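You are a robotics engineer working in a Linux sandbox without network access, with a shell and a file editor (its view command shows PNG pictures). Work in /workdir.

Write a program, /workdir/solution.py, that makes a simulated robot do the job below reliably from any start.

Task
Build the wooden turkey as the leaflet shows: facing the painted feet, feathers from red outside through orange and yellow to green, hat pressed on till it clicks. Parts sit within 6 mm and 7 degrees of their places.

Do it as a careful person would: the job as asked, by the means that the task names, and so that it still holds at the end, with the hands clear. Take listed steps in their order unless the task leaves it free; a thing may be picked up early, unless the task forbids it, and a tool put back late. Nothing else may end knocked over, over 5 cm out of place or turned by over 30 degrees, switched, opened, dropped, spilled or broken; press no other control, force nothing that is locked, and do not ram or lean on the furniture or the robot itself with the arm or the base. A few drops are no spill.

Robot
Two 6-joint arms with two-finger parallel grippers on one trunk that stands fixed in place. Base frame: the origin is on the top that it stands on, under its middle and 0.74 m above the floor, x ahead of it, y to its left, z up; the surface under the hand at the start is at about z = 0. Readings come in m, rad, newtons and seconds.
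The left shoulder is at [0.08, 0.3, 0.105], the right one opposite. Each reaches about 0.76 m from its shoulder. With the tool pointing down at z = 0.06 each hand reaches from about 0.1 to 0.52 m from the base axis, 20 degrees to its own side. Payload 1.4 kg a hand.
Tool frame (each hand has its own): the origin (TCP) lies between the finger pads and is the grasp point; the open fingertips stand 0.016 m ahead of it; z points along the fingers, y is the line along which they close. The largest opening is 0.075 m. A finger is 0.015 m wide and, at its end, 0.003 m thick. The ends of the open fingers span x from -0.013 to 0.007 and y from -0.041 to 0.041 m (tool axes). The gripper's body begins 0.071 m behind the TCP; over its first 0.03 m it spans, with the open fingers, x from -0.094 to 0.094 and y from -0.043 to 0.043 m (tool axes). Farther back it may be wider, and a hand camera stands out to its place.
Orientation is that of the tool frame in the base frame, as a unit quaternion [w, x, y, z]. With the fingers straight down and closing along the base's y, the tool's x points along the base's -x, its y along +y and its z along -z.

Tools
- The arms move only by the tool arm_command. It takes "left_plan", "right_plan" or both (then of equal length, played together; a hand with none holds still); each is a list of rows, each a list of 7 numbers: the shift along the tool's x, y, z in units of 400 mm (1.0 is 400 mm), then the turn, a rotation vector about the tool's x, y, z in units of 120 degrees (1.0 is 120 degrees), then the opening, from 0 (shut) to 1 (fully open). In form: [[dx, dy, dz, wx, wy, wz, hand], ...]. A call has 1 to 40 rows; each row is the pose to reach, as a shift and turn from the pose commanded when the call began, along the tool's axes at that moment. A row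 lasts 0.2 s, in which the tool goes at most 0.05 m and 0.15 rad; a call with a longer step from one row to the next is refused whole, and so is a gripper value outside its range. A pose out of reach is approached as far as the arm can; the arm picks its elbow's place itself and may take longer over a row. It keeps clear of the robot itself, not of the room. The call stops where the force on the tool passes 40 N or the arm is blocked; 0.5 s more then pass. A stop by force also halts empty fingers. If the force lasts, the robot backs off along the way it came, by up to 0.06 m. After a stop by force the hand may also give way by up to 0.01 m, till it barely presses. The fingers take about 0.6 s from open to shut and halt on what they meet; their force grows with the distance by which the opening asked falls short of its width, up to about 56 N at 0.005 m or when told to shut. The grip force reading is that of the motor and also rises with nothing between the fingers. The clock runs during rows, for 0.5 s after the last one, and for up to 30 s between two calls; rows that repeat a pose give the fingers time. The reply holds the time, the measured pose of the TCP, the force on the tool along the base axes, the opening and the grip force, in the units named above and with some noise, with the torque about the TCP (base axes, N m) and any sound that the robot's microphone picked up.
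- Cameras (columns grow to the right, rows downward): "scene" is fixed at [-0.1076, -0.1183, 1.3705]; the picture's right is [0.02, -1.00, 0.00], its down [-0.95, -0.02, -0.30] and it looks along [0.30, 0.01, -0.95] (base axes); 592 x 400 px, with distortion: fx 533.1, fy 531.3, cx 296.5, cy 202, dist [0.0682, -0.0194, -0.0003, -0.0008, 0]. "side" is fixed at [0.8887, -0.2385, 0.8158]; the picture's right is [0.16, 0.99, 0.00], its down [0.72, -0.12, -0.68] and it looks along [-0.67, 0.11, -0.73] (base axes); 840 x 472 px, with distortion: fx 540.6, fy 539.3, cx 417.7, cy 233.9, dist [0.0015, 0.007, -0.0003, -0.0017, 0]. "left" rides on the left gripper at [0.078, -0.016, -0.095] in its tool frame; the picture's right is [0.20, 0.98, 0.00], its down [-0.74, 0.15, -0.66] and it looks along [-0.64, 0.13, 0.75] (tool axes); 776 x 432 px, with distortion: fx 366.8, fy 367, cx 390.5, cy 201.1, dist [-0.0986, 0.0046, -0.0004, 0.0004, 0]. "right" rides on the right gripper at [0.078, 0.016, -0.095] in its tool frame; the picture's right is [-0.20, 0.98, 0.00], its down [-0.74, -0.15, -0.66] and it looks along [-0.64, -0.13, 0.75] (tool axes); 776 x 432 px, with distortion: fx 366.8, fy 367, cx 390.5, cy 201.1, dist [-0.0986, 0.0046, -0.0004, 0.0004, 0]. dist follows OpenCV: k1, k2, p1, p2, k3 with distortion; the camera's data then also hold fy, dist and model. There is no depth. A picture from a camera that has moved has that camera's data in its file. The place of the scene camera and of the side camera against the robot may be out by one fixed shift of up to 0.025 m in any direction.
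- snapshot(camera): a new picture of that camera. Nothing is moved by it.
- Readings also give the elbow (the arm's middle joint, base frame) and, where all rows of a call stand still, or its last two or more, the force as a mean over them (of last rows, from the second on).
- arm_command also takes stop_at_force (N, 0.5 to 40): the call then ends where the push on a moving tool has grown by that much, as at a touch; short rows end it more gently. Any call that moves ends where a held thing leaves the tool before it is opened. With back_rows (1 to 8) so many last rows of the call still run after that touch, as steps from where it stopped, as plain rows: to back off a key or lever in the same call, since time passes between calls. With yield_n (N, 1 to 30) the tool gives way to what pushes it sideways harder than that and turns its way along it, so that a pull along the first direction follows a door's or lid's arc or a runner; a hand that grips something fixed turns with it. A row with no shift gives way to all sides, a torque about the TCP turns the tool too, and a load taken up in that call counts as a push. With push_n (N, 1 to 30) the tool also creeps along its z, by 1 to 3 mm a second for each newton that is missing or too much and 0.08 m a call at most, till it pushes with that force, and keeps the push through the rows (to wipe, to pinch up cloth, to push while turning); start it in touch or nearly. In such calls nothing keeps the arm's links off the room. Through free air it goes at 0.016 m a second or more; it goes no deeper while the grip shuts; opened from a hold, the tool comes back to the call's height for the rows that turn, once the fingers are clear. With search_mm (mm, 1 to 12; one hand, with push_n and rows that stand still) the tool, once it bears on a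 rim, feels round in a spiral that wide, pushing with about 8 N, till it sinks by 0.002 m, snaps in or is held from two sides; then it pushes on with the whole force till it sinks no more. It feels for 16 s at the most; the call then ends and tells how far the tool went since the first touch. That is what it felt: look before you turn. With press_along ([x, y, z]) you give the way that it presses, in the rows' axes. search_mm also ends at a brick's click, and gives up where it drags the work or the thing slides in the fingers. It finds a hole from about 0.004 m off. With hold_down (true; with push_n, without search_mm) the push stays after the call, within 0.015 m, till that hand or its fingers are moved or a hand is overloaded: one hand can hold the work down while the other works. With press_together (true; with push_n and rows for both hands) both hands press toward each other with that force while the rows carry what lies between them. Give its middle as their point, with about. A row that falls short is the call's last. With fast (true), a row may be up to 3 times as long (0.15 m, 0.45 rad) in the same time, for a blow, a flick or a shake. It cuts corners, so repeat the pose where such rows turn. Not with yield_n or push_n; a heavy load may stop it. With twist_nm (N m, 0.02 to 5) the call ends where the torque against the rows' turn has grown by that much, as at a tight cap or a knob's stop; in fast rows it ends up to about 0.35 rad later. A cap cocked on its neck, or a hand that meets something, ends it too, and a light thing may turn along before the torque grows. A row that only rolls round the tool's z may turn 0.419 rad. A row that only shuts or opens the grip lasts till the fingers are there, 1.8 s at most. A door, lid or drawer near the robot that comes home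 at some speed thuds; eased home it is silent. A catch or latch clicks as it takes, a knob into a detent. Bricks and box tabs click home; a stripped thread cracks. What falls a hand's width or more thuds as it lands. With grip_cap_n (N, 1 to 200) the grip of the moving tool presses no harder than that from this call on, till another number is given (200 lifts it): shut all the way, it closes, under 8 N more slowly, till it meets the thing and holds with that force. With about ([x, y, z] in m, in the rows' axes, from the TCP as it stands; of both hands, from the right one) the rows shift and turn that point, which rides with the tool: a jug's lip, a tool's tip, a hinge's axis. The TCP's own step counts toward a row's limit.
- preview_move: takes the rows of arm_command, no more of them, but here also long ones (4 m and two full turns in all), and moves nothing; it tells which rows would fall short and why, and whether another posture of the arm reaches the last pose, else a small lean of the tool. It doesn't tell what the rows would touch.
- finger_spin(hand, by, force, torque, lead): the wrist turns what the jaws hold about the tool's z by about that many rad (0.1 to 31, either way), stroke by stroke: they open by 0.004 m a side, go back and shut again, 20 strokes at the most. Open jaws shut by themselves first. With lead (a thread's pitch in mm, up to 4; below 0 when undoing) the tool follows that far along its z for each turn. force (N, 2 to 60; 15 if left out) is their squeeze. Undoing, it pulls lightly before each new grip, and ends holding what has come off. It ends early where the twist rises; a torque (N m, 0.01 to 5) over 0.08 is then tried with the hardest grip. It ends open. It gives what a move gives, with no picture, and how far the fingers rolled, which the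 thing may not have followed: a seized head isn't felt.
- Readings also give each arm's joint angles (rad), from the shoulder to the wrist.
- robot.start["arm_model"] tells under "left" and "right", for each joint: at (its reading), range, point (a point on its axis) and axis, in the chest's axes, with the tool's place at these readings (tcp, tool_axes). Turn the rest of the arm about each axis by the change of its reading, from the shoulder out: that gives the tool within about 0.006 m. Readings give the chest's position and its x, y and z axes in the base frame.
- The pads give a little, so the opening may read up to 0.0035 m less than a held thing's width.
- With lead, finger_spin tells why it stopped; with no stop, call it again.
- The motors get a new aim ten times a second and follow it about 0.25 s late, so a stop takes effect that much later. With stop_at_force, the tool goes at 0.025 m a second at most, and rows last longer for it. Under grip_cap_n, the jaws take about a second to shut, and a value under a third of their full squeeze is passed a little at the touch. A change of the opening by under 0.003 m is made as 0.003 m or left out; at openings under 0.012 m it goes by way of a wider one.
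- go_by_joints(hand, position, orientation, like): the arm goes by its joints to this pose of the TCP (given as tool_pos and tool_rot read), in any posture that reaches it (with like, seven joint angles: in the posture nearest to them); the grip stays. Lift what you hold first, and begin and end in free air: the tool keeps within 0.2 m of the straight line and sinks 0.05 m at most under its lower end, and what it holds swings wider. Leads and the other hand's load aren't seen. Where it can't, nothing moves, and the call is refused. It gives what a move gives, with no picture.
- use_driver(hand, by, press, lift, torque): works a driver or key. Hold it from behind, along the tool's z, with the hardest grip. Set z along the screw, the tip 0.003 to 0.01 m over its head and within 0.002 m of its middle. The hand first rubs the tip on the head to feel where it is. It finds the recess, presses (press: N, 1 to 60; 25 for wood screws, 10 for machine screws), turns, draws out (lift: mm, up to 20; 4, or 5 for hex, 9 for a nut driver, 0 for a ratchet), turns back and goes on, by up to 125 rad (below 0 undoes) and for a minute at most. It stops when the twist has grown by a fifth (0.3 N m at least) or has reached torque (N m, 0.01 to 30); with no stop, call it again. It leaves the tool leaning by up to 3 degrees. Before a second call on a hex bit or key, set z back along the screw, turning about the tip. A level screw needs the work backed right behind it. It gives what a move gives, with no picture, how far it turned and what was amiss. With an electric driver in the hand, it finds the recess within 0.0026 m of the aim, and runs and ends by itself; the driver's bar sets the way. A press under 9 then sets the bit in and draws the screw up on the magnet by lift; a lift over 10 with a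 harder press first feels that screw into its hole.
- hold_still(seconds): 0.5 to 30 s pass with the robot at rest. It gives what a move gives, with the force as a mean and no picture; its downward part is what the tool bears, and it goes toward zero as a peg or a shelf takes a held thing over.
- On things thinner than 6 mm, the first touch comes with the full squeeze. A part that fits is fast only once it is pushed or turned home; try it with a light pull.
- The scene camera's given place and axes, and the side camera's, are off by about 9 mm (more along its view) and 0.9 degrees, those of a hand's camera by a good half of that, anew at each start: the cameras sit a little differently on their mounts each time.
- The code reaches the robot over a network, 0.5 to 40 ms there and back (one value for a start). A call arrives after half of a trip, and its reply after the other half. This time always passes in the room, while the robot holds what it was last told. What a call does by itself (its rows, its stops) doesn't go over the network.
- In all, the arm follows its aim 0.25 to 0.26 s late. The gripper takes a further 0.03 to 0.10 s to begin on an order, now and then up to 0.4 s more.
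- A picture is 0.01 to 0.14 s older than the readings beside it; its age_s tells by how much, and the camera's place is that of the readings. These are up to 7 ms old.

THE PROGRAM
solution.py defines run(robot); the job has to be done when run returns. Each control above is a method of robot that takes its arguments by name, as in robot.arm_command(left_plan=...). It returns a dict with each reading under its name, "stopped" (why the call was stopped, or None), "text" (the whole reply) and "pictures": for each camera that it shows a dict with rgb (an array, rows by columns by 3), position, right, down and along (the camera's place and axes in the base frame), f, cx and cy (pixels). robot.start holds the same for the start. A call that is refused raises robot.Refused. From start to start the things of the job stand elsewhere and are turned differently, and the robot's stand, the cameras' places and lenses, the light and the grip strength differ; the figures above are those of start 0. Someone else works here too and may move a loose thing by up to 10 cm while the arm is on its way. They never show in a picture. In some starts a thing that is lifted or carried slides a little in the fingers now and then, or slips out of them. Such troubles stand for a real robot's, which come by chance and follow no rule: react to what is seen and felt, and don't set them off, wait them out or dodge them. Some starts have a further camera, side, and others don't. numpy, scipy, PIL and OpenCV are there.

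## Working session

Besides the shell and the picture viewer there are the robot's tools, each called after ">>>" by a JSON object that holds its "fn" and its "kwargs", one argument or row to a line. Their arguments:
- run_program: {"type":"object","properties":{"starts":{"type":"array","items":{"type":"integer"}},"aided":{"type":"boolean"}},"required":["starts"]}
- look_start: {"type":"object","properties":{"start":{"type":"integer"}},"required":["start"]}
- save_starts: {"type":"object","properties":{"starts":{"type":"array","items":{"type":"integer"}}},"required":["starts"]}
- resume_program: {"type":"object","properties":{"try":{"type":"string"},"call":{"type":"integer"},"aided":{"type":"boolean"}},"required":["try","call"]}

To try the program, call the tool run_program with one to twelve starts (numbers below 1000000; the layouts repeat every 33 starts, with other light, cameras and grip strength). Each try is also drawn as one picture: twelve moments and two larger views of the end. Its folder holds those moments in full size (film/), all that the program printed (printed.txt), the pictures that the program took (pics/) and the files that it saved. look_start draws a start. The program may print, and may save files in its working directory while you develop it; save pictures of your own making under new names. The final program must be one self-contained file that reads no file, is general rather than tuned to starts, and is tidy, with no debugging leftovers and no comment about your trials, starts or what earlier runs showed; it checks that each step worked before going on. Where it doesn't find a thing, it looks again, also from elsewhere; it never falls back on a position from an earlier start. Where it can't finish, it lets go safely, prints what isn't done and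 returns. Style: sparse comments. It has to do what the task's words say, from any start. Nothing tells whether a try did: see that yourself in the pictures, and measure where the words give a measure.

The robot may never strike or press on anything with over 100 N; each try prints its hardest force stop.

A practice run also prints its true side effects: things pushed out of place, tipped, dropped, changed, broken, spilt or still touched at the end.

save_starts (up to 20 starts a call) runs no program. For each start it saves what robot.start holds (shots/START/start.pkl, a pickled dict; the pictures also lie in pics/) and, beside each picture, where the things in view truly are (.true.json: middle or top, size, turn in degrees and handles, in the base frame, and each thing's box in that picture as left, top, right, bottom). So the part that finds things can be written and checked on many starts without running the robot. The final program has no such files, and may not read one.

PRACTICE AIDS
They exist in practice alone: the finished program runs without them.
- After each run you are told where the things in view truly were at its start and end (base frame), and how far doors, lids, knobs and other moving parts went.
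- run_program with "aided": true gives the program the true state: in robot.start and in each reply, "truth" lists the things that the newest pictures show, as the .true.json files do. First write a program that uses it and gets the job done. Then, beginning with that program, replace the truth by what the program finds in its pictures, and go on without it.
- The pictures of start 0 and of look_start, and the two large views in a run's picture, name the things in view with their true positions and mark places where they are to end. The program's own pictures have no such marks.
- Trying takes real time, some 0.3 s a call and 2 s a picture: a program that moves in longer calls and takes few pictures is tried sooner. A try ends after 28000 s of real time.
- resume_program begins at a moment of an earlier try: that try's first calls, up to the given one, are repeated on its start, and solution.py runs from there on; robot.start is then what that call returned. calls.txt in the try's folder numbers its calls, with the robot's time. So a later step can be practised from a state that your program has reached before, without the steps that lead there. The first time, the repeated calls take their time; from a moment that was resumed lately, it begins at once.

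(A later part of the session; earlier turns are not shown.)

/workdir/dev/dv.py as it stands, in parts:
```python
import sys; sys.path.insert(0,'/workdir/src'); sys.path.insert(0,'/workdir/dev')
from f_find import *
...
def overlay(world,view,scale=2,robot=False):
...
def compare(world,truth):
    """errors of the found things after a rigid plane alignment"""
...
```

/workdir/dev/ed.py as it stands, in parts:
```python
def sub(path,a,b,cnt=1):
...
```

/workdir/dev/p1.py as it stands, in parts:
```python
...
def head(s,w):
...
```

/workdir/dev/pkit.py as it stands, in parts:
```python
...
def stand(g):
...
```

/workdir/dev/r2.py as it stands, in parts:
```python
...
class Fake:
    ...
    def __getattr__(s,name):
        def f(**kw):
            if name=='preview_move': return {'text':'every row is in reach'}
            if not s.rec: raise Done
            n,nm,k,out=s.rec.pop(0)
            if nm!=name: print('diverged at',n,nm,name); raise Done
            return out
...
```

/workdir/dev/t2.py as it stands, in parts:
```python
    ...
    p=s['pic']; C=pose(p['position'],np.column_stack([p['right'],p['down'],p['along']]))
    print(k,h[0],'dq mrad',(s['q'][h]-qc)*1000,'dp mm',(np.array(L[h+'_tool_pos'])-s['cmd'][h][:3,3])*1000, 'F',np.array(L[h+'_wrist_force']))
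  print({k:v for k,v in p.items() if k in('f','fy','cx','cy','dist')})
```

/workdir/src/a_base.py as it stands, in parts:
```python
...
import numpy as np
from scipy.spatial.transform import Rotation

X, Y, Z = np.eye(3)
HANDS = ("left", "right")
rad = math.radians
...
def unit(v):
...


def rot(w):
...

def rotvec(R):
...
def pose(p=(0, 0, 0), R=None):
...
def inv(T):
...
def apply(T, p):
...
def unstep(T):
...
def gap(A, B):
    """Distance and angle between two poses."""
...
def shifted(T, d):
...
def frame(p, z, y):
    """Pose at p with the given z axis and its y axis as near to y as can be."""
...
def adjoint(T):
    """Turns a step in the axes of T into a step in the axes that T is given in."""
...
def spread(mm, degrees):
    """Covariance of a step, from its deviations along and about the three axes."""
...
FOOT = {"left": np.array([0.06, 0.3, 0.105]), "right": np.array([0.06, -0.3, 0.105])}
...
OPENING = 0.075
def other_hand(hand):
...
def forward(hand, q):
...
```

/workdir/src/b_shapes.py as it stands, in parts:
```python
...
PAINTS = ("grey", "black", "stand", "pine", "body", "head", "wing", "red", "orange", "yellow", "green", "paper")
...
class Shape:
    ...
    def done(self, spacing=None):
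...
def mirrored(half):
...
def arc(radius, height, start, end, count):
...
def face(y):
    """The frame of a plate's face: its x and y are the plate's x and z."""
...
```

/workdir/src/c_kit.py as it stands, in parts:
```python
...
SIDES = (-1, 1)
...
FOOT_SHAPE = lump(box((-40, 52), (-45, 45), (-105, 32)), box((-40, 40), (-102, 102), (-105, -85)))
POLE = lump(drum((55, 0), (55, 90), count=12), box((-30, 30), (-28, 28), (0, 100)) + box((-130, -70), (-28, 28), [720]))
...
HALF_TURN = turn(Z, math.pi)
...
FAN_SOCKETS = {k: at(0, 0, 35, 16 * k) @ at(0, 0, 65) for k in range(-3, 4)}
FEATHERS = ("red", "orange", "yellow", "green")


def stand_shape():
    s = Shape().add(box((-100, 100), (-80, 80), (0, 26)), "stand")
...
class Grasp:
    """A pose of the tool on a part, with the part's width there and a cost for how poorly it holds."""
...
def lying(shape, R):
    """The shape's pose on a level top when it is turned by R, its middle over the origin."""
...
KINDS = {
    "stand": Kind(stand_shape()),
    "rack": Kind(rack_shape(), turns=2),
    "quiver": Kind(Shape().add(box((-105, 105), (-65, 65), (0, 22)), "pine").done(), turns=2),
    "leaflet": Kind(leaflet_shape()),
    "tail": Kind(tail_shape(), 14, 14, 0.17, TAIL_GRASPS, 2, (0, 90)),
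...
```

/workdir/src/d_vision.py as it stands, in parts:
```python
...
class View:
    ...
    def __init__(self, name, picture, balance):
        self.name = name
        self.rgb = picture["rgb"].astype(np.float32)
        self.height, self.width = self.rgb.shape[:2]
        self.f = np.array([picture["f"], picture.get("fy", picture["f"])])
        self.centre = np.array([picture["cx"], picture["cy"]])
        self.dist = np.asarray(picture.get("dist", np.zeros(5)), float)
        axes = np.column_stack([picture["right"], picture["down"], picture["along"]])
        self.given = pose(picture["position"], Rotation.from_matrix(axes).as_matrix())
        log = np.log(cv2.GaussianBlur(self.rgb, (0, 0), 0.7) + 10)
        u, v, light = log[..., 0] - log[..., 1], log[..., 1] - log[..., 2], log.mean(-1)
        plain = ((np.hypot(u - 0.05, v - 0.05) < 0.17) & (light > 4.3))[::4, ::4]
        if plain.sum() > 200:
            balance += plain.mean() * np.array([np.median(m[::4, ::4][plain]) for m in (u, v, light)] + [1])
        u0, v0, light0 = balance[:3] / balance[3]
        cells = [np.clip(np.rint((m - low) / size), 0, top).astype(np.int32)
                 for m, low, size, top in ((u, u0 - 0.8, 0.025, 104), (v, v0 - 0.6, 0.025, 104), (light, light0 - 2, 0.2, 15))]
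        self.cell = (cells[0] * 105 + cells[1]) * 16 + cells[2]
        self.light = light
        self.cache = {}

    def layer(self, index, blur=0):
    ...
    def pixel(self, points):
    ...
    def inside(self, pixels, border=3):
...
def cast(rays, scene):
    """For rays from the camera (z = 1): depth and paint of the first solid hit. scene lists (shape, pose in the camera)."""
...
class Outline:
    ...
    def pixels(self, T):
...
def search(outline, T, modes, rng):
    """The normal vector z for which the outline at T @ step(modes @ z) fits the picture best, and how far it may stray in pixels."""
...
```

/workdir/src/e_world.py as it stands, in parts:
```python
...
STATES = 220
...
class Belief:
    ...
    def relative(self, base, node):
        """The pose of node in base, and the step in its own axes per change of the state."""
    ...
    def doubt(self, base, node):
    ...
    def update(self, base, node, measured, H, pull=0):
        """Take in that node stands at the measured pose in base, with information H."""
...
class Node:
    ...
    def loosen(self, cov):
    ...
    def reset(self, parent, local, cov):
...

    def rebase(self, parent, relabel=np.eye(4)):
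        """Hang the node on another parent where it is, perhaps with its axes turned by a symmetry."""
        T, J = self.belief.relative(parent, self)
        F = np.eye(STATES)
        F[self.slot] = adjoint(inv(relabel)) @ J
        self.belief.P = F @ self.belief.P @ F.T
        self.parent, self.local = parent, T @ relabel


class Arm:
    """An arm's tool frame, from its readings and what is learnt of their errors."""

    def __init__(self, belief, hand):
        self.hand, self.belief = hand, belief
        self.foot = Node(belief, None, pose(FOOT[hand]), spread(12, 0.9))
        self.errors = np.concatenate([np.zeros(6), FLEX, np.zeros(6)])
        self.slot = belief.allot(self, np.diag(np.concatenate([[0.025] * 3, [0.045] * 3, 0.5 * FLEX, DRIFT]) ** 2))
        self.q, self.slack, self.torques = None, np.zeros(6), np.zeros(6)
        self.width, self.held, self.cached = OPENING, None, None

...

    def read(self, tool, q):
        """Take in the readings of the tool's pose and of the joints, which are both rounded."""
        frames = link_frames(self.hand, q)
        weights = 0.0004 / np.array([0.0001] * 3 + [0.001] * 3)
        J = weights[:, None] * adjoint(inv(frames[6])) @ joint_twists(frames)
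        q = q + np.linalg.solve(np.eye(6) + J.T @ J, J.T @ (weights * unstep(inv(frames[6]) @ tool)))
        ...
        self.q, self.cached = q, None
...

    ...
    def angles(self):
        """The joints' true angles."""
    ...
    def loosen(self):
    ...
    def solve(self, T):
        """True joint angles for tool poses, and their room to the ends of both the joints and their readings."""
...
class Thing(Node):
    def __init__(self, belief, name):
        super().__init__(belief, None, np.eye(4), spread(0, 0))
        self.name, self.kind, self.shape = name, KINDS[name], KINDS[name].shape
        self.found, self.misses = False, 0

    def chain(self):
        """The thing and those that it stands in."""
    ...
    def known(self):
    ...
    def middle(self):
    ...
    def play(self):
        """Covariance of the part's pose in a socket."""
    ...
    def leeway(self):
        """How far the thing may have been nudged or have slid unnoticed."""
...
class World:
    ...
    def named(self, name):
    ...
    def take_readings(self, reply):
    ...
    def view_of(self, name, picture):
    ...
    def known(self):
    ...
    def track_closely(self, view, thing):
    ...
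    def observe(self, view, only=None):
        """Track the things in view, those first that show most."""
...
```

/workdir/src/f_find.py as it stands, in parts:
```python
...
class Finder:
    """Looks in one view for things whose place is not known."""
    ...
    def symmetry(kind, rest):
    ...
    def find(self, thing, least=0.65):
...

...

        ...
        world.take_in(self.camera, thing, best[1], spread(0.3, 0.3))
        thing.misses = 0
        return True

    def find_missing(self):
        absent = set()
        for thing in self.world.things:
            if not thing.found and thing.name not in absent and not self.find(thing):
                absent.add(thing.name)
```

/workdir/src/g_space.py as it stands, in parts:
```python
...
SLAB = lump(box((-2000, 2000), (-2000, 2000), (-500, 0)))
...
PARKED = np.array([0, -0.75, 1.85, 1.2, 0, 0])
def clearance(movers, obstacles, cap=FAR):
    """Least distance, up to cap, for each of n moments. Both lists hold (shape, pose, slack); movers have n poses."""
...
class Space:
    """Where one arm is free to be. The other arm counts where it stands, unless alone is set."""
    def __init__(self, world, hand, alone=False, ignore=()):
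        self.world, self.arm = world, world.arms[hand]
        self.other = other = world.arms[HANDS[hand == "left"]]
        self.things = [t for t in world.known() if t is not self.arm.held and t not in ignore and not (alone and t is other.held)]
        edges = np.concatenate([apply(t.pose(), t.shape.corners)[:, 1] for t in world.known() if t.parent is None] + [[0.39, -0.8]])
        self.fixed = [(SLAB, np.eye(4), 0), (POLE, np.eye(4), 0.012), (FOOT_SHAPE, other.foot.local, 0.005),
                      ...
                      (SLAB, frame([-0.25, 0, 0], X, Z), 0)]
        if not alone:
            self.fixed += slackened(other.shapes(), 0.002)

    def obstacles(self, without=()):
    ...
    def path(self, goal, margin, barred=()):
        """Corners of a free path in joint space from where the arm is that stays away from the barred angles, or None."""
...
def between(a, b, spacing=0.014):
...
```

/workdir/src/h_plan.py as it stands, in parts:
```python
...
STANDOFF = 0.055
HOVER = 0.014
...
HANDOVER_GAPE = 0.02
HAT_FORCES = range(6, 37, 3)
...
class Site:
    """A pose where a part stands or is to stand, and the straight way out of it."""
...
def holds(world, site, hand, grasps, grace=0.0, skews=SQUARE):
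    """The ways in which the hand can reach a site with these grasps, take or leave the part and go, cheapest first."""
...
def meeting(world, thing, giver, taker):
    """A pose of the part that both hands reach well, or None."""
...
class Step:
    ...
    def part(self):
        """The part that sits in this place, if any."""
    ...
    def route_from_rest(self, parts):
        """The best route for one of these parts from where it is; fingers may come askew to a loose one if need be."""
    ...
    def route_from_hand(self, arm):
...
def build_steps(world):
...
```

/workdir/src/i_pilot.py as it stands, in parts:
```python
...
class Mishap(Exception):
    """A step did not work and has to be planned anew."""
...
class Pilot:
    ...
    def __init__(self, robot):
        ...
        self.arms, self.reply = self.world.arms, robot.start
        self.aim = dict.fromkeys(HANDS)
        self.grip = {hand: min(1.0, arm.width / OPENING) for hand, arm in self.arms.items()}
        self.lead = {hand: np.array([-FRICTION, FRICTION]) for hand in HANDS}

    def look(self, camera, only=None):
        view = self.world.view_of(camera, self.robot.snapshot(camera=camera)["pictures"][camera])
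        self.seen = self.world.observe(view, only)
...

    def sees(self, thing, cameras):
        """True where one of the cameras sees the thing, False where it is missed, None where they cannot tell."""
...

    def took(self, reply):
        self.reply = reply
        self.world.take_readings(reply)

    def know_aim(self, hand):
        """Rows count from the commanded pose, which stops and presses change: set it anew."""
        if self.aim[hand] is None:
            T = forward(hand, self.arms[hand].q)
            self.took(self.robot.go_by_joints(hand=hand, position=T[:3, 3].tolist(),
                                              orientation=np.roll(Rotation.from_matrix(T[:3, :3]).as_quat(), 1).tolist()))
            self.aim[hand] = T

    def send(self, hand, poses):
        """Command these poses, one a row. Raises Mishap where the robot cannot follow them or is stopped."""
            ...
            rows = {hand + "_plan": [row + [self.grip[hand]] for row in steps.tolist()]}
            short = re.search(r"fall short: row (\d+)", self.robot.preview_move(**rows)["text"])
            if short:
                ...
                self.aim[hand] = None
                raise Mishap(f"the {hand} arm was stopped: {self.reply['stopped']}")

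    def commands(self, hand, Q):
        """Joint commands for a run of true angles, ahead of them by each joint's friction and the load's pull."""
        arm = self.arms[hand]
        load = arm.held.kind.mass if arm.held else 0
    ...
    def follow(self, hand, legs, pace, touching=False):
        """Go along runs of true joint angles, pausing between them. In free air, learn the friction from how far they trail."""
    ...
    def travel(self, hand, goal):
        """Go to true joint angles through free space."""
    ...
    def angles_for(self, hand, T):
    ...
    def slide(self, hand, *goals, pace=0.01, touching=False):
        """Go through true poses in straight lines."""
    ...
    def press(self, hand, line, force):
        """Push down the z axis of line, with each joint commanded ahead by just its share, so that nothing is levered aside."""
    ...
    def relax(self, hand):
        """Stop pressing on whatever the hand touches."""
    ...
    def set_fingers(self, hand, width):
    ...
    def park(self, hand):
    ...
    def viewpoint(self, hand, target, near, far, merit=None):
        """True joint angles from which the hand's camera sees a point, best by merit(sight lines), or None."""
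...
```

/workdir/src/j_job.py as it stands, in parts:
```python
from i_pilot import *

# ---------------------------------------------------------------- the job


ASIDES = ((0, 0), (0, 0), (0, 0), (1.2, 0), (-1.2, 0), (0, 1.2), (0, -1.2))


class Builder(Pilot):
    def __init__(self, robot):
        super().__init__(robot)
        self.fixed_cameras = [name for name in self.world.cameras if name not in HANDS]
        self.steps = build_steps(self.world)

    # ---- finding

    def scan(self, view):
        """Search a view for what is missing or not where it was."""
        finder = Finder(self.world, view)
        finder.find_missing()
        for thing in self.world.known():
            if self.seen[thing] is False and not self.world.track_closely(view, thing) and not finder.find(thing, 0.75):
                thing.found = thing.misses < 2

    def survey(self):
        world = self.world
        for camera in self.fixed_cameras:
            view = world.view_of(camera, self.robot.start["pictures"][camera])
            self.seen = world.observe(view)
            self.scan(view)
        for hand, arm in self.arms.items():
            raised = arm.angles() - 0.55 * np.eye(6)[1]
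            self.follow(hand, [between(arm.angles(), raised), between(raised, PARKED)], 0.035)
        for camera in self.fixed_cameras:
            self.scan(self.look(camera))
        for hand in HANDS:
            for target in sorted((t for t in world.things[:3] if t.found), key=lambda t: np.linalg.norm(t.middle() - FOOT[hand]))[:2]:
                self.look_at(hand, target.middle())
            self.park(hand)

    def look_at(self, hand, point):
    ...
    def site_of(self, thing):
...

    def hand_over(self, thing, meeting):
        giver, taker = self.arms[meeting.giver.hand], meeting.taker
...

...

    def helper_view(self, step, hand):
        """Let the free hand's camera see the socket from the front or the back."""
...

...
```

```bash
cd /workdir/dev; python - <<'E'
from ed import *
sub('src/a_base.py','from scipy.spatial.transform import Rotation\n','from scipy.optimize import linear_sum_assignment\nfrom scipy.spatial.transform import Rotation\n')
sub('src/d_vision.py','''        self.light = light
''','''        self.light, self.warmth = light, u + v - np.float32(u0 + v0)
''')
between('src/e_world.py','    def rebase(self','class Arm:','''    def rebase(self, parent, relabel=np.eye(4)):
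        """Hang the node on another parent where it is, perhaps with its axes turned by a symmetry."""
        T, J = self.belief.relative(parent, self)
        F = np.eye(STATES)
        F[self.slot] = adjoint(inv(relabel)) @ J
        self.belief.P = F @ self.belief.P @ F.T
        self.parent, self.local = parent, T @ relabel


''')
sub('src/e_world.py','''        self.name, self.kind, self.shape = name, KINDS[name], KINDS[name].shape
        self.found, self.misses = False, 0
''','''        self.call(name)
        self.found, self.misses = False, 0
        self.forget_looks()

    def call(self, name):
        self.name, self.kind, self.shape = name, KINDS[name], KINDS[name].shape

    def forget_looks(self):
        self.face_votes, self.tints = 0, np.zeros(len(FEATHERS))
''')
sub('src/e_world.py','''        thing.misses = 0
        return True

''','''        thing.misses = 0
        if thing.name == "head":
            self.check_face(view, thing)
        if thing.name in FEATHERS and view.name in HANDS:
            outline = fit.outline
            inner = (outline.pixels(fit.pose) - 2.5 * outline.normal)[outline.hits & ~outline.marks]
            thing.tints += [view.read(view.layer(PAINTS.index(paint)), inner).sum() if len(inner) else 0 for paint in FEATHERS]
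        return True

    def check_face(self, view, head):
        """The head's outline is the same from both sides; its pale eyes tell which is the face."""
        T, scene = inv(self.cameras[view.name].pose()) @ head.pose(), self.scene(view.name)
        for side in SIDES:
            P = apply(T @ face(7.9 * side), np.column_stack([np.vstack([EYE_WHITES, CHEEKS]), np.zeros(len(EYE_WHITES) + len(CHEEKS))]) / 1000)
            facing, px = -side * T[:3, 1] @ unit(P[0]), view.pixel(P)
            shown = view.inside(px) & (cast(P / P[:, 2:], scene)[0] > P[:, 2] - 0.002)
            eyes, cheeks = (w[s] for w, s in zip(*(np.split(a, [len(EYE_WHITES)]) for a in (view.read(view.warmth, px), shown))))
            if facing < 0.35 or P[0, 2] < 0.03 or facing * view.f[0] / P[0, 2] < 600 or len(eyes) < 8 or len(cheeks) < 3:
                continue
            share = eyes.mean() / max(np.median(cheeks), 0.01)
            if np.median(cheeks) > 0.3 and not 0.62 < share < 0.85:
                head.face_votes = min(head.face_votes + (1 if (share < 0.7) == (side < 0) else -1), 4)
        if head.face_votes < 0:
            parent, head.face_votes = head.parent, 1
            head.rebase(parent or self.ground, HALF_TURN)
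            head.parent = parent

    def sort_feathers(self):
        """Name the feathers by the colours that they have shown from close by."""
        feathers = [t for t in self.things if t.name in FEATHERS]
        names = [t.name for t in feathers]
        merit = [[t.tints[FEATHERS.index(n)] / (t.tints.sum() + 20) + 0.1 * (n == t.name) if t.found else 0 for n in names] for t in feathers]
        for i, j in zip(*linear_sum_assignment(merit, maximize=True)):
            feathers[i].call(names[j])

''')
sub('src/c_kit.py','''FEATHERS = ("red", "orange", "yellow", "green")
''','''FEATHERS = ("red", "orange", "yellow", "green")
EYE_WHITES = np.concatenate([np.array(arc(3.3, 57, 0, 315, 8)) + [x, 0] for x in (-7.5, 7.5)])
CHEEKS = np.array(mirrored([(4, 66), (11, 65), (16, 56), (15, 49), (11, 44)]))
''')
sub('src/f_find.py','''        thing.misses = 0
        return True
''','''        thing.misses = 0
        thing.forget_looks()
        return True
''')
between('src/i_pilot.py','    def took(self','    def send(','''    def took(self, reply):
        self.reply = reply
        self.clicked |= bool(re.search(r"heard:.*(snap|click)", reply["text"]))
        self.world.take_readings(reply)

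    def know_aim(self, hand):
        """Rows count from the commanded pose, which stops and presses change: set it anew."""
        if self.aim[hand] is None:
            self.aim[hand] = T = forward(hand, self.arms[hand].q)
            self.took(self.robot.go_by_joints(hand=hand, position=T[:3, 3].tolist(),
                                              orientation=np.roll(Rotation.from_matrix(T[:3, :3]).as_quat(), 1).tolist()))

''')
sub('src/i_pilot.py','''        self.aim = dict.fromkeys(HANDS)
''','''        self.aim, self.seen, self.clicked = dict.fromkeys(HANDS), {}, False
''')
sub('src/i_pilot.py','''                raise Mishap(f"the {hand} arm was stopped: {self.reply['stopped']}")
''','''                raise Mishap(f"the {hand} arm was stopped: {self.reply['stopped']}")
            for arm in self.arms.values():
                if arm.emptied():
                    raise Mishap(f"the {arm.held.name} has slipped out of the fingers")
''')
sub('src/e_world.py','''    def read(self, tool, q):''','''    def emptied(self):
        return self.held is not None and self.width < 0.002

    def read(self, tool, q):''')
sub('src/e_world.py','self.width, self.held, self.cached = OPENING, None, None','self.width, self.held, self.grasp, self.cached = OPENING, None, None, None')
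open('/workdir/src/j_seek.py','w').write('''from i_pilot import *

# ---------------------------------------------------------------- keeping track of things


class Seeker(Pilot):
    """Finds things, at the start and when they are no longer where they were."""

    def __init__(self, robot):
        super().__init__(robot)
        self.fixed_cameras = [name for name in self.world.cameras if name not in HANDS]

    def scan(self, view):
        """Search a view for what is missing or not where it was."""
        finder = Finder(self.world, view)
        finder.find_missing()
        for thing in self.world.known():
            if self.seen[thing] is False and not isinstance(thing.parent, Arm) and not self.world.track_closely(view, thing):
                if not finder.find(thing, 0.75):
                    thing.found = thing.misses < 2

    def overview(self):
        for hand in HANDS:
            self.park(hand)
        for camera in self.fixed_cameras:
            self.scan(self.look(camera))

    def look_at(self, point, hands=None, near=0.28, merit=None):
        """Search around a point with the first of these hands that can see it, else with the nearer one."""
        for hand in hands or sorted(HANDS, key=lambda h: bool(self.arms[h].held) + np.linalg.norm(point - FOOT[h])):
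            self.park(other_hand(hand))
            q = self.viewpoint(hand, point, near, 1.6 * near, merit)
            if q is not None:
                self.travel(hand, q)
                self.scan(self.look(hand))
                return True
        return False

    def survey(self):
        world = self.world
        for camera in self.fixed_cameras:
            view = world.view_of(camera, self.robot.start["pictures"][camera])
            self.seen = world.observe(view)
            self.scan(view)
        for hand, arm in self.arms.items():
            raised = arm.angles() - 0.55 * np.eye(6)[1]
            self.follow(hand, [between(arm.angles(), raised), between(raised, PARKED)], 0.035)
        self.overview()
        for hand in HANDS:
            for target in sorted((t for t in world.things[:3] if t.found), key=lambda t: np.linalg.norm(t.middle() - FOOT[hand]))[:2]:
                self.look_at(target.middle(), [hand])

    def confirm(self, things, views=4):
        """Look at things from changing sides until each has been seen or is given up as lost."""
        for attempt in range(views):
            things = [t for t in things if t.known()]
            if not things:
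                break
            side = unit(self.world.rng.normal(size=3) * [1, 1, 0] * min(attempt, 1) - Z)
            if self.look_at(np.mean([t.middle() for t in things], 0), near=0.22, merit=lambda sight: 2 * sight @ side):
                things = [t for t in things if not self.seen[t]]
        return things

    def hunt(self, enough, near):
        """Search the table, from a point outward, until enough() holds."""
        self.overview()
        spots = [np.array([x, y, 0.02]) for x in (0.12, 0.33, 0.52) for y in np.arange(-0.7, 0.71, 0.2)]
        edges = Space(self.world, "left").edges
        spots = [s for s in spots if edges[0] < s[1] < edges[1]]
        for spot in [near * [1, 1, 0] + 0.02 * Z] + sorted(spots, key=lambda s: np.linalg.norm(s - near)):
            if enough():
                break
            self.look_at(spot)
''')
between('src/g_space.py','        edges = np.concatenate','        if not alone:','''        sides = np.concatenate([apply(t.pose(), t.shape.corners)[:, 1] for t in world.known() if t.parent is None] + [[0.39, -0.8]])
        self.edges = sides.min() - 0.1, sides.max() + 0.07
        self.fixed = [(SLAB, np.eye(4), 0), (POLE, np.eye(4), 0.012), (FOOT_SHAPE, other.foot.local, 0.005),
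                      (SLAB, frame(self.edges[0] * Y, Y, Z), 0), (SLAB, frame(self.edges[1] * Y, -Y, Z), 0),
                      (SLAB, frame(-0.25 * X, X, Z), 0)]
''')
sub('src/g_space.py','world.arms[HANDS[hand == "left"]]','world.arms[other_hand(hand)]')
import os; os.remove('/workdir/src/j_job.py')
open('/workdir/src/k_job.py','w').write('''from j_seek import *

# ---------------------------------------------------------------- the job

ASIDES = ((0, 0), (0, 0), (0, 1.2), (0, -1.2), (1.2, 0), (-1.2, 0), (0, 0))
TRIES_PER_STEP = 10


def strayed(A, B, thing, mm, degrees):
    """Is the thing's pose B that far from A?"""
    middles = [apply(T, thing.shape.middle) for T in (A, B)]
    return np.linalg.norm(middles[0] - middles[1]) > mm / 1000 or gap(A, B)[1] > rad(degrees)


class Builder(Seeker):
    def __init__(self, robot):
        super().__init__(robot)
        self.steps = build_steps(self.world)
        self.way_out = dict.fromkeys(HANDS)
        self.hat_clicked = False

    # ---- taking

    def back_out(self, hand, pace=0.01):
        """Leave a tight place by the way noted on going in."""
        if self.way_out[hand]:
            (opening, goal), self.way_out[hand] = self.way_out[hand], None
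            if not self.arms[hand].held and opening:
                self.set_fingers(hand, opening)
            self.slide(hand, goal, pace=pace)

    def reach_for(self, thing, hold):
        """Go to a part and put the open fingers around it, by the cameras of the hands there."""
        hand, arm, planned, name = hold.hand, self.arms[hold.hand], thing.pose(), thing.name
        eyes = [other_hand(hand), hand] if isinstance(thing.parent, Arm) else [hand]
        self.set_fingers(hand, hold.opening)
        self.travel(hand, self.angles_for(hand, shifted(hold.tool(planned), hold.back)))
        self.way_out[hand] = hold.opening, arm.pose()
        for share in (1, 0.35):
            if share < 1:
                self.slide(hand, shifted(hold.tool(thing.pose()), hold.back * share))
            seen = self.sees(thing, eyes)
            self.world.sort_feathers()
            if seen is False or thing.name != name or strayed(planned, thing.pose(), thing, 15, 12 if name != "hat" else 90):
                raise Mishap(f"the {name} is not as it was thought to be")
        for _ in range(3):
            self.slide(hand, hold.tool(thing.pose()), pace=0.006)
            if gap(arm.pose(), hold.tool(thing.pose()))[0] < 0.0025:
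                break

    def close_on(self, thing, hold):
        """Shut the fingers on a part and hang it on that hand."""
        hand, arm = hold.hand, self.arms[hold.hand]
        self.set_fingers(hand, 0)
        if abs(arm.width - hold.grasp.width + 0.0015) > 0.0035:
            thing.misses += 1
            raise Mishap(f"the fingers shut to {arm.width * 1000:.0f} mm on the {thing.name}")
        thing.rebase(arm, hold.turn)
        arm.held, arm.grasp = thing, hold.grasp
        A = adjoint(inv(thing.local))
        skewed = math.degrees(min(gap(hold.turn, t)[1] for t in thing.kind.turns))
        thing.loosen(A @ spread(np.array([0.4, 2.5, 0.4]) + skewed / 5, np.array([2.5, 0.8, 2.5]) + skewed / 3) @ A.T)
        self.centre_in_hand(arm)

    def centre_in_hand(self, arm):
        """A gripped part lies midway between the pads and square to them."""
        thing, G = arm.held, arm.grasp.pose
        off = unstep(thing.local @ G)
        square = step(off * [1, 0, 1, 0, 1, 0]) @ inv(G)
        lean = 0.3 if abs(G[1, 1]) > 0.9 and thing.name != "hat" else 3.0
        A = adjoint(thing.local)
        H = A.T @ np.diag([0, 1 / 0.0002 ** 2, 0, 1 / rad(lean) ** 2, 0, 1 / rad(lean) ** 2]) @ A
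        self.world.belief.update(arm, thing, square, H)

    def pick(self, thing, hold):
        hand = hold.hand
        self.park(other_hand(hand))
        self.reach_for(thing, hold)
        site = site_of(thing)
        self.close_on(thing, hold)
        self.way_out[hand] = None, shifted(self.arms[hand].pose(), site.axis * site.rise)
        self.back_out(hand, 0.007)
        self.check_held(hand)

    def check_held(self, hand):
        thing = self.arms[hand].held
        if self.sees(thing, [hand]) is False:
            raise Mishap(f"the {thing.name} does not sit in the fingers as it should")

    def hand_over(self, thing, meeting):
        giver, taker = self.arms[meeting.giver.hand], meeting.taker
        self.park(taker.hand)
        self.travel(giver.hand, self.angles_for(giver.hand, meeting.site @ inv(thing.local)))
        taker.back = -STANDOFF * taker.tool(thing.pose())[:3, 2]
        self.reach_for(thing, taker)
        self.close_on(thing, taker)
        giver.held, self.way_out[taker.hand] = None, None
        self.way_out[giver.hand] = giver.grasp.width + HANDOVER_GAPE, giver.pose() @ pose(-STANDOFF * Z)
        self.back_out(giver.hand)
        self.check_held(taker.hand)
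        self.park(giver.hand)

    # ---- setting in

    def tip_offset(self, step, thing):
        """Where the tip of the part's tenon is, from the middle of the socket's mouth."""
        return apply(inv(step.pose()) @ thing.pose(), -Z * thing.kind.tenon) + Z * (thing.kind.tenon - thing.kind.depth)

    def tip_doubt(self, step, thing):
        A = (inv(step.pose()) @ thing.pose())[:3, :3] @ adjoint(pose(Z * thing.kind.tenon))[:3]
        return A @ self.world.belief.doubt(step.owner, thing) @ A.T

    def helper_view(self, step, hand, unsure):
        """Let the free hand's camera see the socket across the direction that is least sure."""
        T = step.pose()
        q = self.viewpoint(hand, apply(T, 0.012 * Z), 0.17, 0.3,
                           lambda sight: 1.5 * np.abs(sight @ T[:3, 1]) - 3 * np.abs(sight @ T[:3, :2] @ unsure))
        if q is not None:
            self.travel(hand, q)
        return q is not None

    def seat(self, step, thing, hold):
        """Bring the tenon over the socket by sight and push it home; lift and aim anew where it meets the rim."""
        hand, arm, depth = hold.hand, self.arms[hold.hand], thing.kind.depth
        eyes, misses, socket, in_hand = [hand], 0, step.pose(), thing.local

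        def tool(height, aside=(0, 0)):
            return step.pose() @ pose([*aside, height + depth]) @ hold.turn @ inv(thing.local)

        def watch():
            for eye in eyes:
                self.look(eye)
            self.way_out[hand] = None, tool(HOVER)
            if thing.misses or step.owner.misses or strayed(socket, step.pose(), thing, 15, 12) or strayed(in_hand, thing.local, thing, 8, 8):
                raise Mishap(f"the {thing.name} or its place has shifted")
            return self.tip_offset(step, thing)

        def sinks(aside):
            for height in (-0.004, -0.008):
                self.slide(hand, tool(height, aside), pace=0.0025, touching=True)
                if self.tip_offset(step, thing)[2] > height + 0.003:
                    return False
            return True

        self.travel(hand, self.angles_for(hand, tool(HOVER)))
        watch()
        self.clicked = False
        for attempt in range(24):
            doubts, ways = np.linalg.eigh(self.tip_doubt(step, thing)[:2, :2])
            if len(eyes) == 1 and (misses == 2 or attempt == 0 and doubts.sum() > 0.001 ** 2):
                eyes += [other_hand(hand)] * self.helper_view(step, other_hand(hand), ways[:, 1])
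            aside = np.array(ASIDES[misses % len(ASIDES)]) / 1000
            self.slide(hand, tool(0.011, aside), tool(0.0025, aside), pace=0.003)
            allowed = 0.001 + 0.00005 * attempt
            if np.abs(self.tip_offset(step, thing)[:2] - aside).max() > 1.6 * allowed or np.abs(watch()[:2] - aside).max() > allowed:
                continue
            if sinks(aside):
                break
            misses += 1
            self.slide(hand, shifted(arm.pose(), 0.011 * step.pose()[:3, 2]), pace=0.006)
            for shaken in step.owner.chain():
                shaken.loosen(0.1 * shaken.leeway())
        else:
            raise Mishap(f"the {thing.name} does not go in")
        for extra in (0.001, 0.004, 0.008):
            self.slide(hand, tool(-depth - extra), pace=0.004, touching=True)
            if thing.name == "hat":
                self.press_hat(hand, step)
            self.relax(hand)
            offset = watch()
            if offset[2] < 0.0025 - depth and (self.clicked or thing.name != "hat"):
                break
        if not self.clicked and (offset[2] > 0.005 - depth or np.abs(offset[:2]).max() > 0.004):
            raise Mishap(f"the {thing.name} does not go home")
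        self.let_go(step, thing, hold)

    def press_hat(self, hand, step):
        for force in HAT_FORCES:
            if not self.clicked:
                self.press(hand, step.pose(), force)
        self.hat_clicked = self.clicked

    def let_go(self, step, thing, hold):
        hand, arm = hold.hand, self.arms[hold.hand]
        arm.held = None
        thing.reset(step.owner, step.socket.copy(), thing.play() + spread(np.array([0, 0, 2]), 0))
        self.way_out[hand] = hold.opening, shifted(arm.pose(), hold.back)
        self.back_out(hand, 0.007)
        if not self.sees(thing, [hand]):
            self.confirm([thing])

    def set_down(self, arm):
        """Lay what the hand holds on a free spot of the table, as nearly at rest as the hand can."""
        thing, rng, count = arm.held, self.world.rng, 1500
        choice, tilt = rng.integers(0, len(thing.kind.rests), count), rng.uniform(0, 1.5, count) * rng.integers(0, 2, count)
        poses = np.array([shifted(lying(thing.shape, rot(Z * rng.uniform(0, 7)) @ rot(X * a) @ rot(Z * rng.uniform(0, 7)) @ thing.kind.rests[k][:3, :3]),
                                  [*FOOT[arm.hand][:2] + rng.uniform([0.15, -0.25], [0.42, 0.25]), 0.002]) for k, a in zip(choice, tilt)])
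        reached = np.flatnonzero(arm.solve(poses @ inv(thing.local))[1] > 0.25)
        space, actual = Space(self.world, arm.hand, alone=True), Grasp(inv(thing.local), arm.grasp.width, 0)
        for k in reached[np.argsort((tilt + 0.3 * choice)[reached])]:
            if clearance([(thing.shape, poses[k:k + 1], 0)], space.obstacles()[1:], 0.04)[0] < 0.04:
                continue
            for hold in holds(self.world, Site(thing, poses[k], False), arm.hand, [actual]):
                if np.allclose(hold.turn, np.eye(4)):
                    self.park(other_hand(arm.hand))
                    self.travel(arm.hand, self.angles_for(arm.hand, shifted(hold.tool(poses[k]), 0.03 * Z)))
                    self.slide(arm.hand, shifted(hold.tool(poses[k]), -0.003 * Z), pace=0.005, touching=True)
                    self.lose(arm)
                    self.way_out[arm.hand] = hold.opening, shifted(arm.pose(), hold.back)
                    self.back_out(arm.hand)
                    self.look_at(poses[k, :3, 3])
                    return
        raise Mishap(f"there is no place to put the {thing.name} down")

    # ---- the steps

    def lose(self, arm):
        thing, arm.held = arm.held, None
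        thing.reset(None, thing.pose(), spread(0, 0))
        thing.found = False

    def holder(self):
        return next((arm for arm in self.arms.values() if arm.held), None)

    def spares(self, step):
        self.world.sort_feathers()
        placed = [s.part() for s in self.steps]
        return [t for t in self.world.named(step.name) if t.known() and t not in placed]

    def fetch(self, step):
        """Find a part for the step and pick it up."""
        if not step.owner.known():
            self.hunt(step.owner.known, step.owner.middle())
        if not self.spares(step):
            lost = [t for t in self.world.named(step.name) if not t.known()]
            self.hunt(lambda: self.spares(step) or step.part(), (lost or [step.owner])[0].middle())
        for _ in range(3):
            self.confirm([t for t in self.spares(step) if t.name == "head" and not t.face_votes], 1)
        if step.part():
            return
        if not step.owner.known() or not self.spares(step):
            step.failures += 3
            raise Mishap(f"the {step.name if step.owner.known() else step.owner.name} is not found")
        plan = step.route_from_rest(self.spares(step))
        if plan is None:
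            self.confirm(self.spares(step) + [step.owner])
            raise Mishap(f"no way is found to set in the {step.name}")
        self.pick(plan.thing, plan.first)

    def carry_out(self, step):
        if self.holder() and self.holder().held.name != step.name:
            self.set_down(self.holder())
        if not self.holder():
            self.fetch(step)
        if self.holder() and not step.owner.known():
            self.hunt(step.owner.known, step.owner.middle())
        for _ in range(5):
            arm = self.holder()
            plan = arm and step.owner.known() and step.route_from_hand(arm)
            if not plan:
                break
            if plan.meetings:
                self.hand_over(arm.held, plan.meetings[0])
            else:
                self.seat(step, arm.held, plan.last)
        if self.holder():
            self.set_down(self.holder())
        if not step.part():
            raise Mishap(f"the {step.name} is not in its place")

    def recover(self):
        """Get the hands out of tight places and see how things stand."""
        for arm in self.arms.values():
            if arm.emptied():
                self.lose(arm)
        for arm in sorted(self.arms.values(), key=lambda a: bool(a.held)):
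            self.back_out(arm.hand)
        if self.holder() and self.sees(self.holder().held, [self.holder().hand]) is False:
            self.find_in_hand(self.holder())
        if any(t.misses or not t.found for t in self.world.things):
            self.overview()
            self.confirm([t for t in self.world.known() if t.misses and not isinstance(t.parent, Arm)])

    def find_in_hand(self, arm):
        """Look more widely for a part that has slid in the fingers, with both cameras; else put it down."""
        thing, helper = arm.held, other_hand(arm.hand)
        for size in (4, 10):
            thing.loosen(size * thing.leeway())
            if self.sees(thing, [arm.hand]) or self.look_at(thing.middle(), [helper], 0.2, lambda sight: 0 * sight[:, 0]) and self.seen[thing]:
                return
        self.set_down(arm)

    def open_steps(self):
        return [s for s in self.steps if not s.part()]

    def build(self):
        """Work through the leaflet until a last look finds every part in its place."""
        step, upset = self.steps[0], False
        for _ in range(150):
            try:
                if upset:
                    self.recover()
                upset = False
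                if not self.open_steps():
                    self.confirm([s.part() for s in self.steps], 5)
                if not self.open_steps() or step.failures > TRIES_PER_STEP:
                    return
                step = self.open_steps()[0]
                self.carry_out(step)
            except (Mishap, self.robot.Refused) as trouble:
                print(f"{step.name}: {trouble}")
                step.failures, upset = step.failures + 1, True
                if step.failures > 2 * TRIES_PER_STEP:
                    return

    def finish(self):
        """Empty the hands, take them clear and tell what is not done."""
        for _ in range(3):
            try:
                for hand in HANDS:
                    self.back_out(hand)
                if self.holder():
                    self.set_down(self.holder())
                for hand in HANDS:
                    self.park(hand)
                break
            except (Mishap, self.robot.Refused) as trouble:
                print(f"clearing the hands: {trouble}")
        undone = [s.name for s in self.open_steps()] + ["the hat's click"] * (not self.hat_clicked)
        print("Not done: " + ", ".join(undone) if undone else "The turkey is built.")


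def run(robot):
    builder = Builder(robot)
    try:
        builder.survey()
    except (Mishap, robot.Refused) as trouble:
        print(f"looking round: {trouble}")
    builder.build()
    builder.finish()
''')
E
cat > dbg.py <<'E'
"""dev-only wrappers: logging, overlays, recording"""
import sys; sys.path.insert(0,'/workdir/src'); sys.path.insert(0,'/workdir/dev')
from k_job import *
import k_job,pickle,time,os,traceback,functools
from dv import overlay,compare,tname
np.set_printoptions(precision=1,suppress=True,linewidth=250)
LOG=open('log.txt','a')
def log(*a): print(*a,file=LOG,flush=True)
class Rob:
    def __init__(s,robot,n=0): s.r=robot; s.start=robot.start; s.Refused=robot.Refused; s.n=n; s.rec=[]; s.t0=time.time(); s.spent=0; s.truth=robot.start.get('truth')
    def __getattr__(s,name):
        f=getattr(s.r,name)
        def call(**kw):
            t=time.time(); s.n+=1
            try: out=f(**kw)
            except s.Refused as e: log('  REFUSED',s.n,name,str(e)[:400]); s.rec.append((s.n,name,kw,e.args)); raise
            s.spent+=time.time()-t
            if name=='preview_move':
                if 'every row' not in out['text']: log('  PREVIEW',out['text'][:300])
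            elif name!='snapshot':
                extra=[l for l in out['text'].split('\n') if not l.startswith(('left_','right_','chest','t:','left joints allow','right joints allow'))]
                if out['stopped'] or extra: log('  REPLY',s.n,out['stopped'],'|',' / '.join(extra)[:400])
            rec=dict(out)
            if name=='snapshot': rec['pictures']={c:dict(p,rgb=cv2.imencode('.png',p['rgb'])[1]) for c,p in out['pictures'].items()}
            else: rec.pop('pictures',None)
            s.rec.append((s.n,name,kw,rec))
            if name=='snapshot' and out.get('truth'): s.truth=out['truth']
            return out
        return call
class Dbg(Builder):
    pics=True
    def look(s,camera,*a,**k):
        s.world.last={}
        v=super().look(camera,*a,**k); n=s.robot.n
        log(f'  look {n} {camera}',' '.join(f"{t.name}{'+' if r else '-' if r is False else '?'}{s.world.last[t]}" for t,r in s.seen.items() if s.world.last.get(t) and (not r or isinstance(t.parent,Arm) or s.world.last[t].count('(')>1 and int(s.world.last[t][1:].split('/')[0])<62)),f'[{sum(bool(r) for r in s.seen.values())} seen]')
        if s.pics: cv2.imwrite(f'v{n:04d}_{camera}.jpg',overlay(s.world,v,1.5),[1,80])
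        return v
    def carry_out(s,step):
        log(f'=== step {s.steps.index(step)} {step.name} call {s.robot.n} t={s.reply["t"]} real {time.time()-s.robot.t0:.0f}'); s.save(f'{s.robot.n}')
        try: return super().carry_out(step)
        except (Mishap,s.robot.Refused) as e: log('!!! MISHAP call',s.robot.n,e); raise
    def recover(s):
        log(f' > recover call {s.robot.n}',[(t.name,t.misses,t.found) for t in s.world.things if t.misses or not t.found]); s.save(f'{s.robot.n}r')
        try: return super().recover()
        except (Mishap,s.robot.Refused) as e: log('!!! MISHAP in recover call',s.robot.n,e); raise
    def save(s,tag):
        r=s.robot; s.robot=None; rep=s.reply; s.reply={k:v for k,v in rep.items() if k!='pictures'}
        pickle.dump(s,open(f'state_{tag}.pkl','wb'),protocol=5) if False else Pk(open(f'state_{tag}.pkl','wb')).dump(s); s.robot=r; s.reply=rep
REG={}
for n,k in KINDS.items():
    REG['k'+n]=k; REG['s'+n]=k.shape
IDS={id(v):k for k,v in REG.items()}
class Pk(pickle.Pickler):
    def persistent_id(s,o): return IDS.get(id(o))
class Un(pickle.Unpickler):
    def persistent_load(s,k): return REG[k]
def hd(h): return f'{h.hand} at {h.grasp.pose[:3,3]*1000} z{(h.grasp.pose[:3,2]*10).round()} w{h.grasp.width*1000:.0f} open{h.opening*1000:.0f} cost{h.cost:.1f}'
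def traced(name,fmt):
    f=getattr(Builder,name,None)
    if f is None: return
    def g(s,*a,**k):
        log(f' > {name} call {s.robot.n}',fmt(s,*a,**k)); return f(s,*a,**k)
    setattr(Dbg,name,g)
traced('pick',lambda s,t,h:f'{t.name} {t.middle()*1000} {hd(h)} {t.tints if t.name in FEATHERS else ""}')
traced('hand_over',lambda s,t,m:f'{t.name} to {hd(m.taker)} site {m.site[:3,3]*1000}')
traced('seat',lambda s,st,t,h:f'{t.name} {hd(h)}')
traced('hunt',lambda s,*a:str([t.name for t in s.world.things if not t.found]))
traced('confirm',lambda s,ts,*a:str([t.name for t in ts]))
traced('press',lambda s,h,l,f:f'{f} F {s.reply.get(h+"_wrist_force")}')
for n in ('set_down','find_in_hand','let_go','helper_view','finish','overview'): traced(n,lambda s,*a,**k:'')
def tip_offset(s,step,thing):
    o=Builder.tip_offset(s,step,thing); arm=thing.parent
    R=(inv(step.pose())@thing.pose())[:3,:3]; R=min((R@t[:3,:3] for t in thing.kind.turns),key=lambda r:-np.trace(r))
    log(f'    tip call {s.robot.n}',o*1000,'rot',np.degrees(rotvec(R)),'sd',np.sqrt(np.diag(s.tip_doubt(step,thing)))*1000,'F',s.reply.get(getattr(arm,'hand','left')+'_wrist_force'))
    return o
Dbg.tip_offset=tip_offset
_fit=World.fit
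def fit(s,view,thing):
    f=_fit(s,view,thing)
    if not hasattr(s,'last'): s.last={}
    if f.size>=10: s.last[thing]=s.last.get(thing,'')+f'({f.support*100:.0f}/{f.painted*100:.0f},{f.size:.0f},s{f.stray:.0f},x{f.surprise:.0f})'
    return f
World.fit=fit
_find=Finder.find
def find(s,thing,*a,**k):
    old=thing.middle() if thing.found else None; r=_find(s,thing,*a,**k)
    if r and (old is not None or s.view.name in HANDS or getattr(s.world,'surveyed',0)): log(f'  FOUND {thing.name} in {s.view.name} at',thing.middle()*1000,'z',thing.pose()[:3,2],'in',getattr(thing.parent,'name',None),'was',None if old is None else old*1000)
    return r
Finder.find=find
_cf=World.check_face
def check_face(s,view,head):
    v=head.face_votes; T=head.pose(); _cf(s,view,head)
    if gap(T,head.pose())[1]>1: log('    face FLIPPED')
    elif head.face_votes<v: log('    face vote AGAINST',head.face_votes)
World.check_face=check_face
_so=World.sort_feathers
def sort_feathers(s):
    n=[t.name for t in s.things]; _so(s)
    if n!=[t.name for t in s.things]: log('  RENAMED',[(a,t.name,t.found,t.tints) for a,t in zip(n,s.things) if a!=t.name])
World.sort_feathers=sort_feathers
def report(b,truth):
    out,W=compare(b.world,truth)
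    log('missing',[t.name for t in b.world.things if not t.found],' '.join(f'{t.name}{e[0]}{e[1]:.1f},{e[2]:.1f}' for t,e in out.items() if np.abs(e[0]).max()>2.5 or abs(e[1])>3 or abs(e[2])>3))
def dump(b): pickle.dump(dict(start=b.robot.start,rec=b.robot.rec),open('rec.pkl','wb'))
def load(run,call):
    import glob
    return Un(open(glob.glob(f'/workdir/runs/{run}*/state_{call}.pkl')[0],'rb')).load()
def resume(robot,run,call):
    b=load(run,call); b.robot=Rob(robot,int(str(call).rstrip('r'))); return b
_sf=World.see_fingers
def see_fingers(s,view,arm):
    before=inv(s.cameras[view.name].pose())@arm.pose(); f=_sf(s,view,arm)
    if f.size: log(f'    fingers {arm.hand} in {view.name} ({f.support*100:.0f}/{f.painted*100:.0f},{f.size:.0f},s{f.stray:.0f},x{f.surprise:.0f}) moved',unstep(inv(before)@inv(s.cameras[view.name].pose())@arm.pose())*1000)
    return f
World.see_fingers=see_fingers
def whole(robot,state=None,limit=None):
    b=resume(robot,*state) if state else Dbg(Rob(robot))
    try:
        if not state:
            try: b.survey()
            except (Mishap,robot.Refused) as e: log('!!! MISHAP in survey',e)
            log('survey done; missing',[t.name for t in b.world.things if not t.found]); b.world.surveyed=1
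        elif str(state[1]).endswith('r'):
            try: b.recover()
            except Mishap: pass
        if limit: b.steps=b.steps[:limit]
        b.build(); b.finish()
    except Exception: log(traceback.format_exc())
    for s in b.steps:
        t=s.part()
        if t: log('END',s.name,f'{np.linalg.norm(t.middle()-apply(s.pose(),t.shape.middle))*1000:.1f}mm {math.degrees(min(gap(t.local@u,s.socket)[1] for u in t.kind.turns)):.1f}deg')
        else: log('END',s.name,'NOT DONE')
    b.save(f'{b.robot.n}'); dump(b); log('time',round(time.time()-b.robot.t0),round(b.robot.spent),b.robot.n,b.reply['t'],'click',b.hat_clicked)
E
cat > ../solution.py <<'E'
import sys; sys.path.insert(0,'/workdir/dev')
from dbg import *
def run(robot): whole(robot)
E
cd /tmp/rp && python -c "
import sys; sys.path.insert(0,'/workdir/dev')
from dbg import *"; python -m pyflakes /workdir/src/k_job.py 2>&1 | head -3
```

```text
python3.13: No module named pyflakes
```

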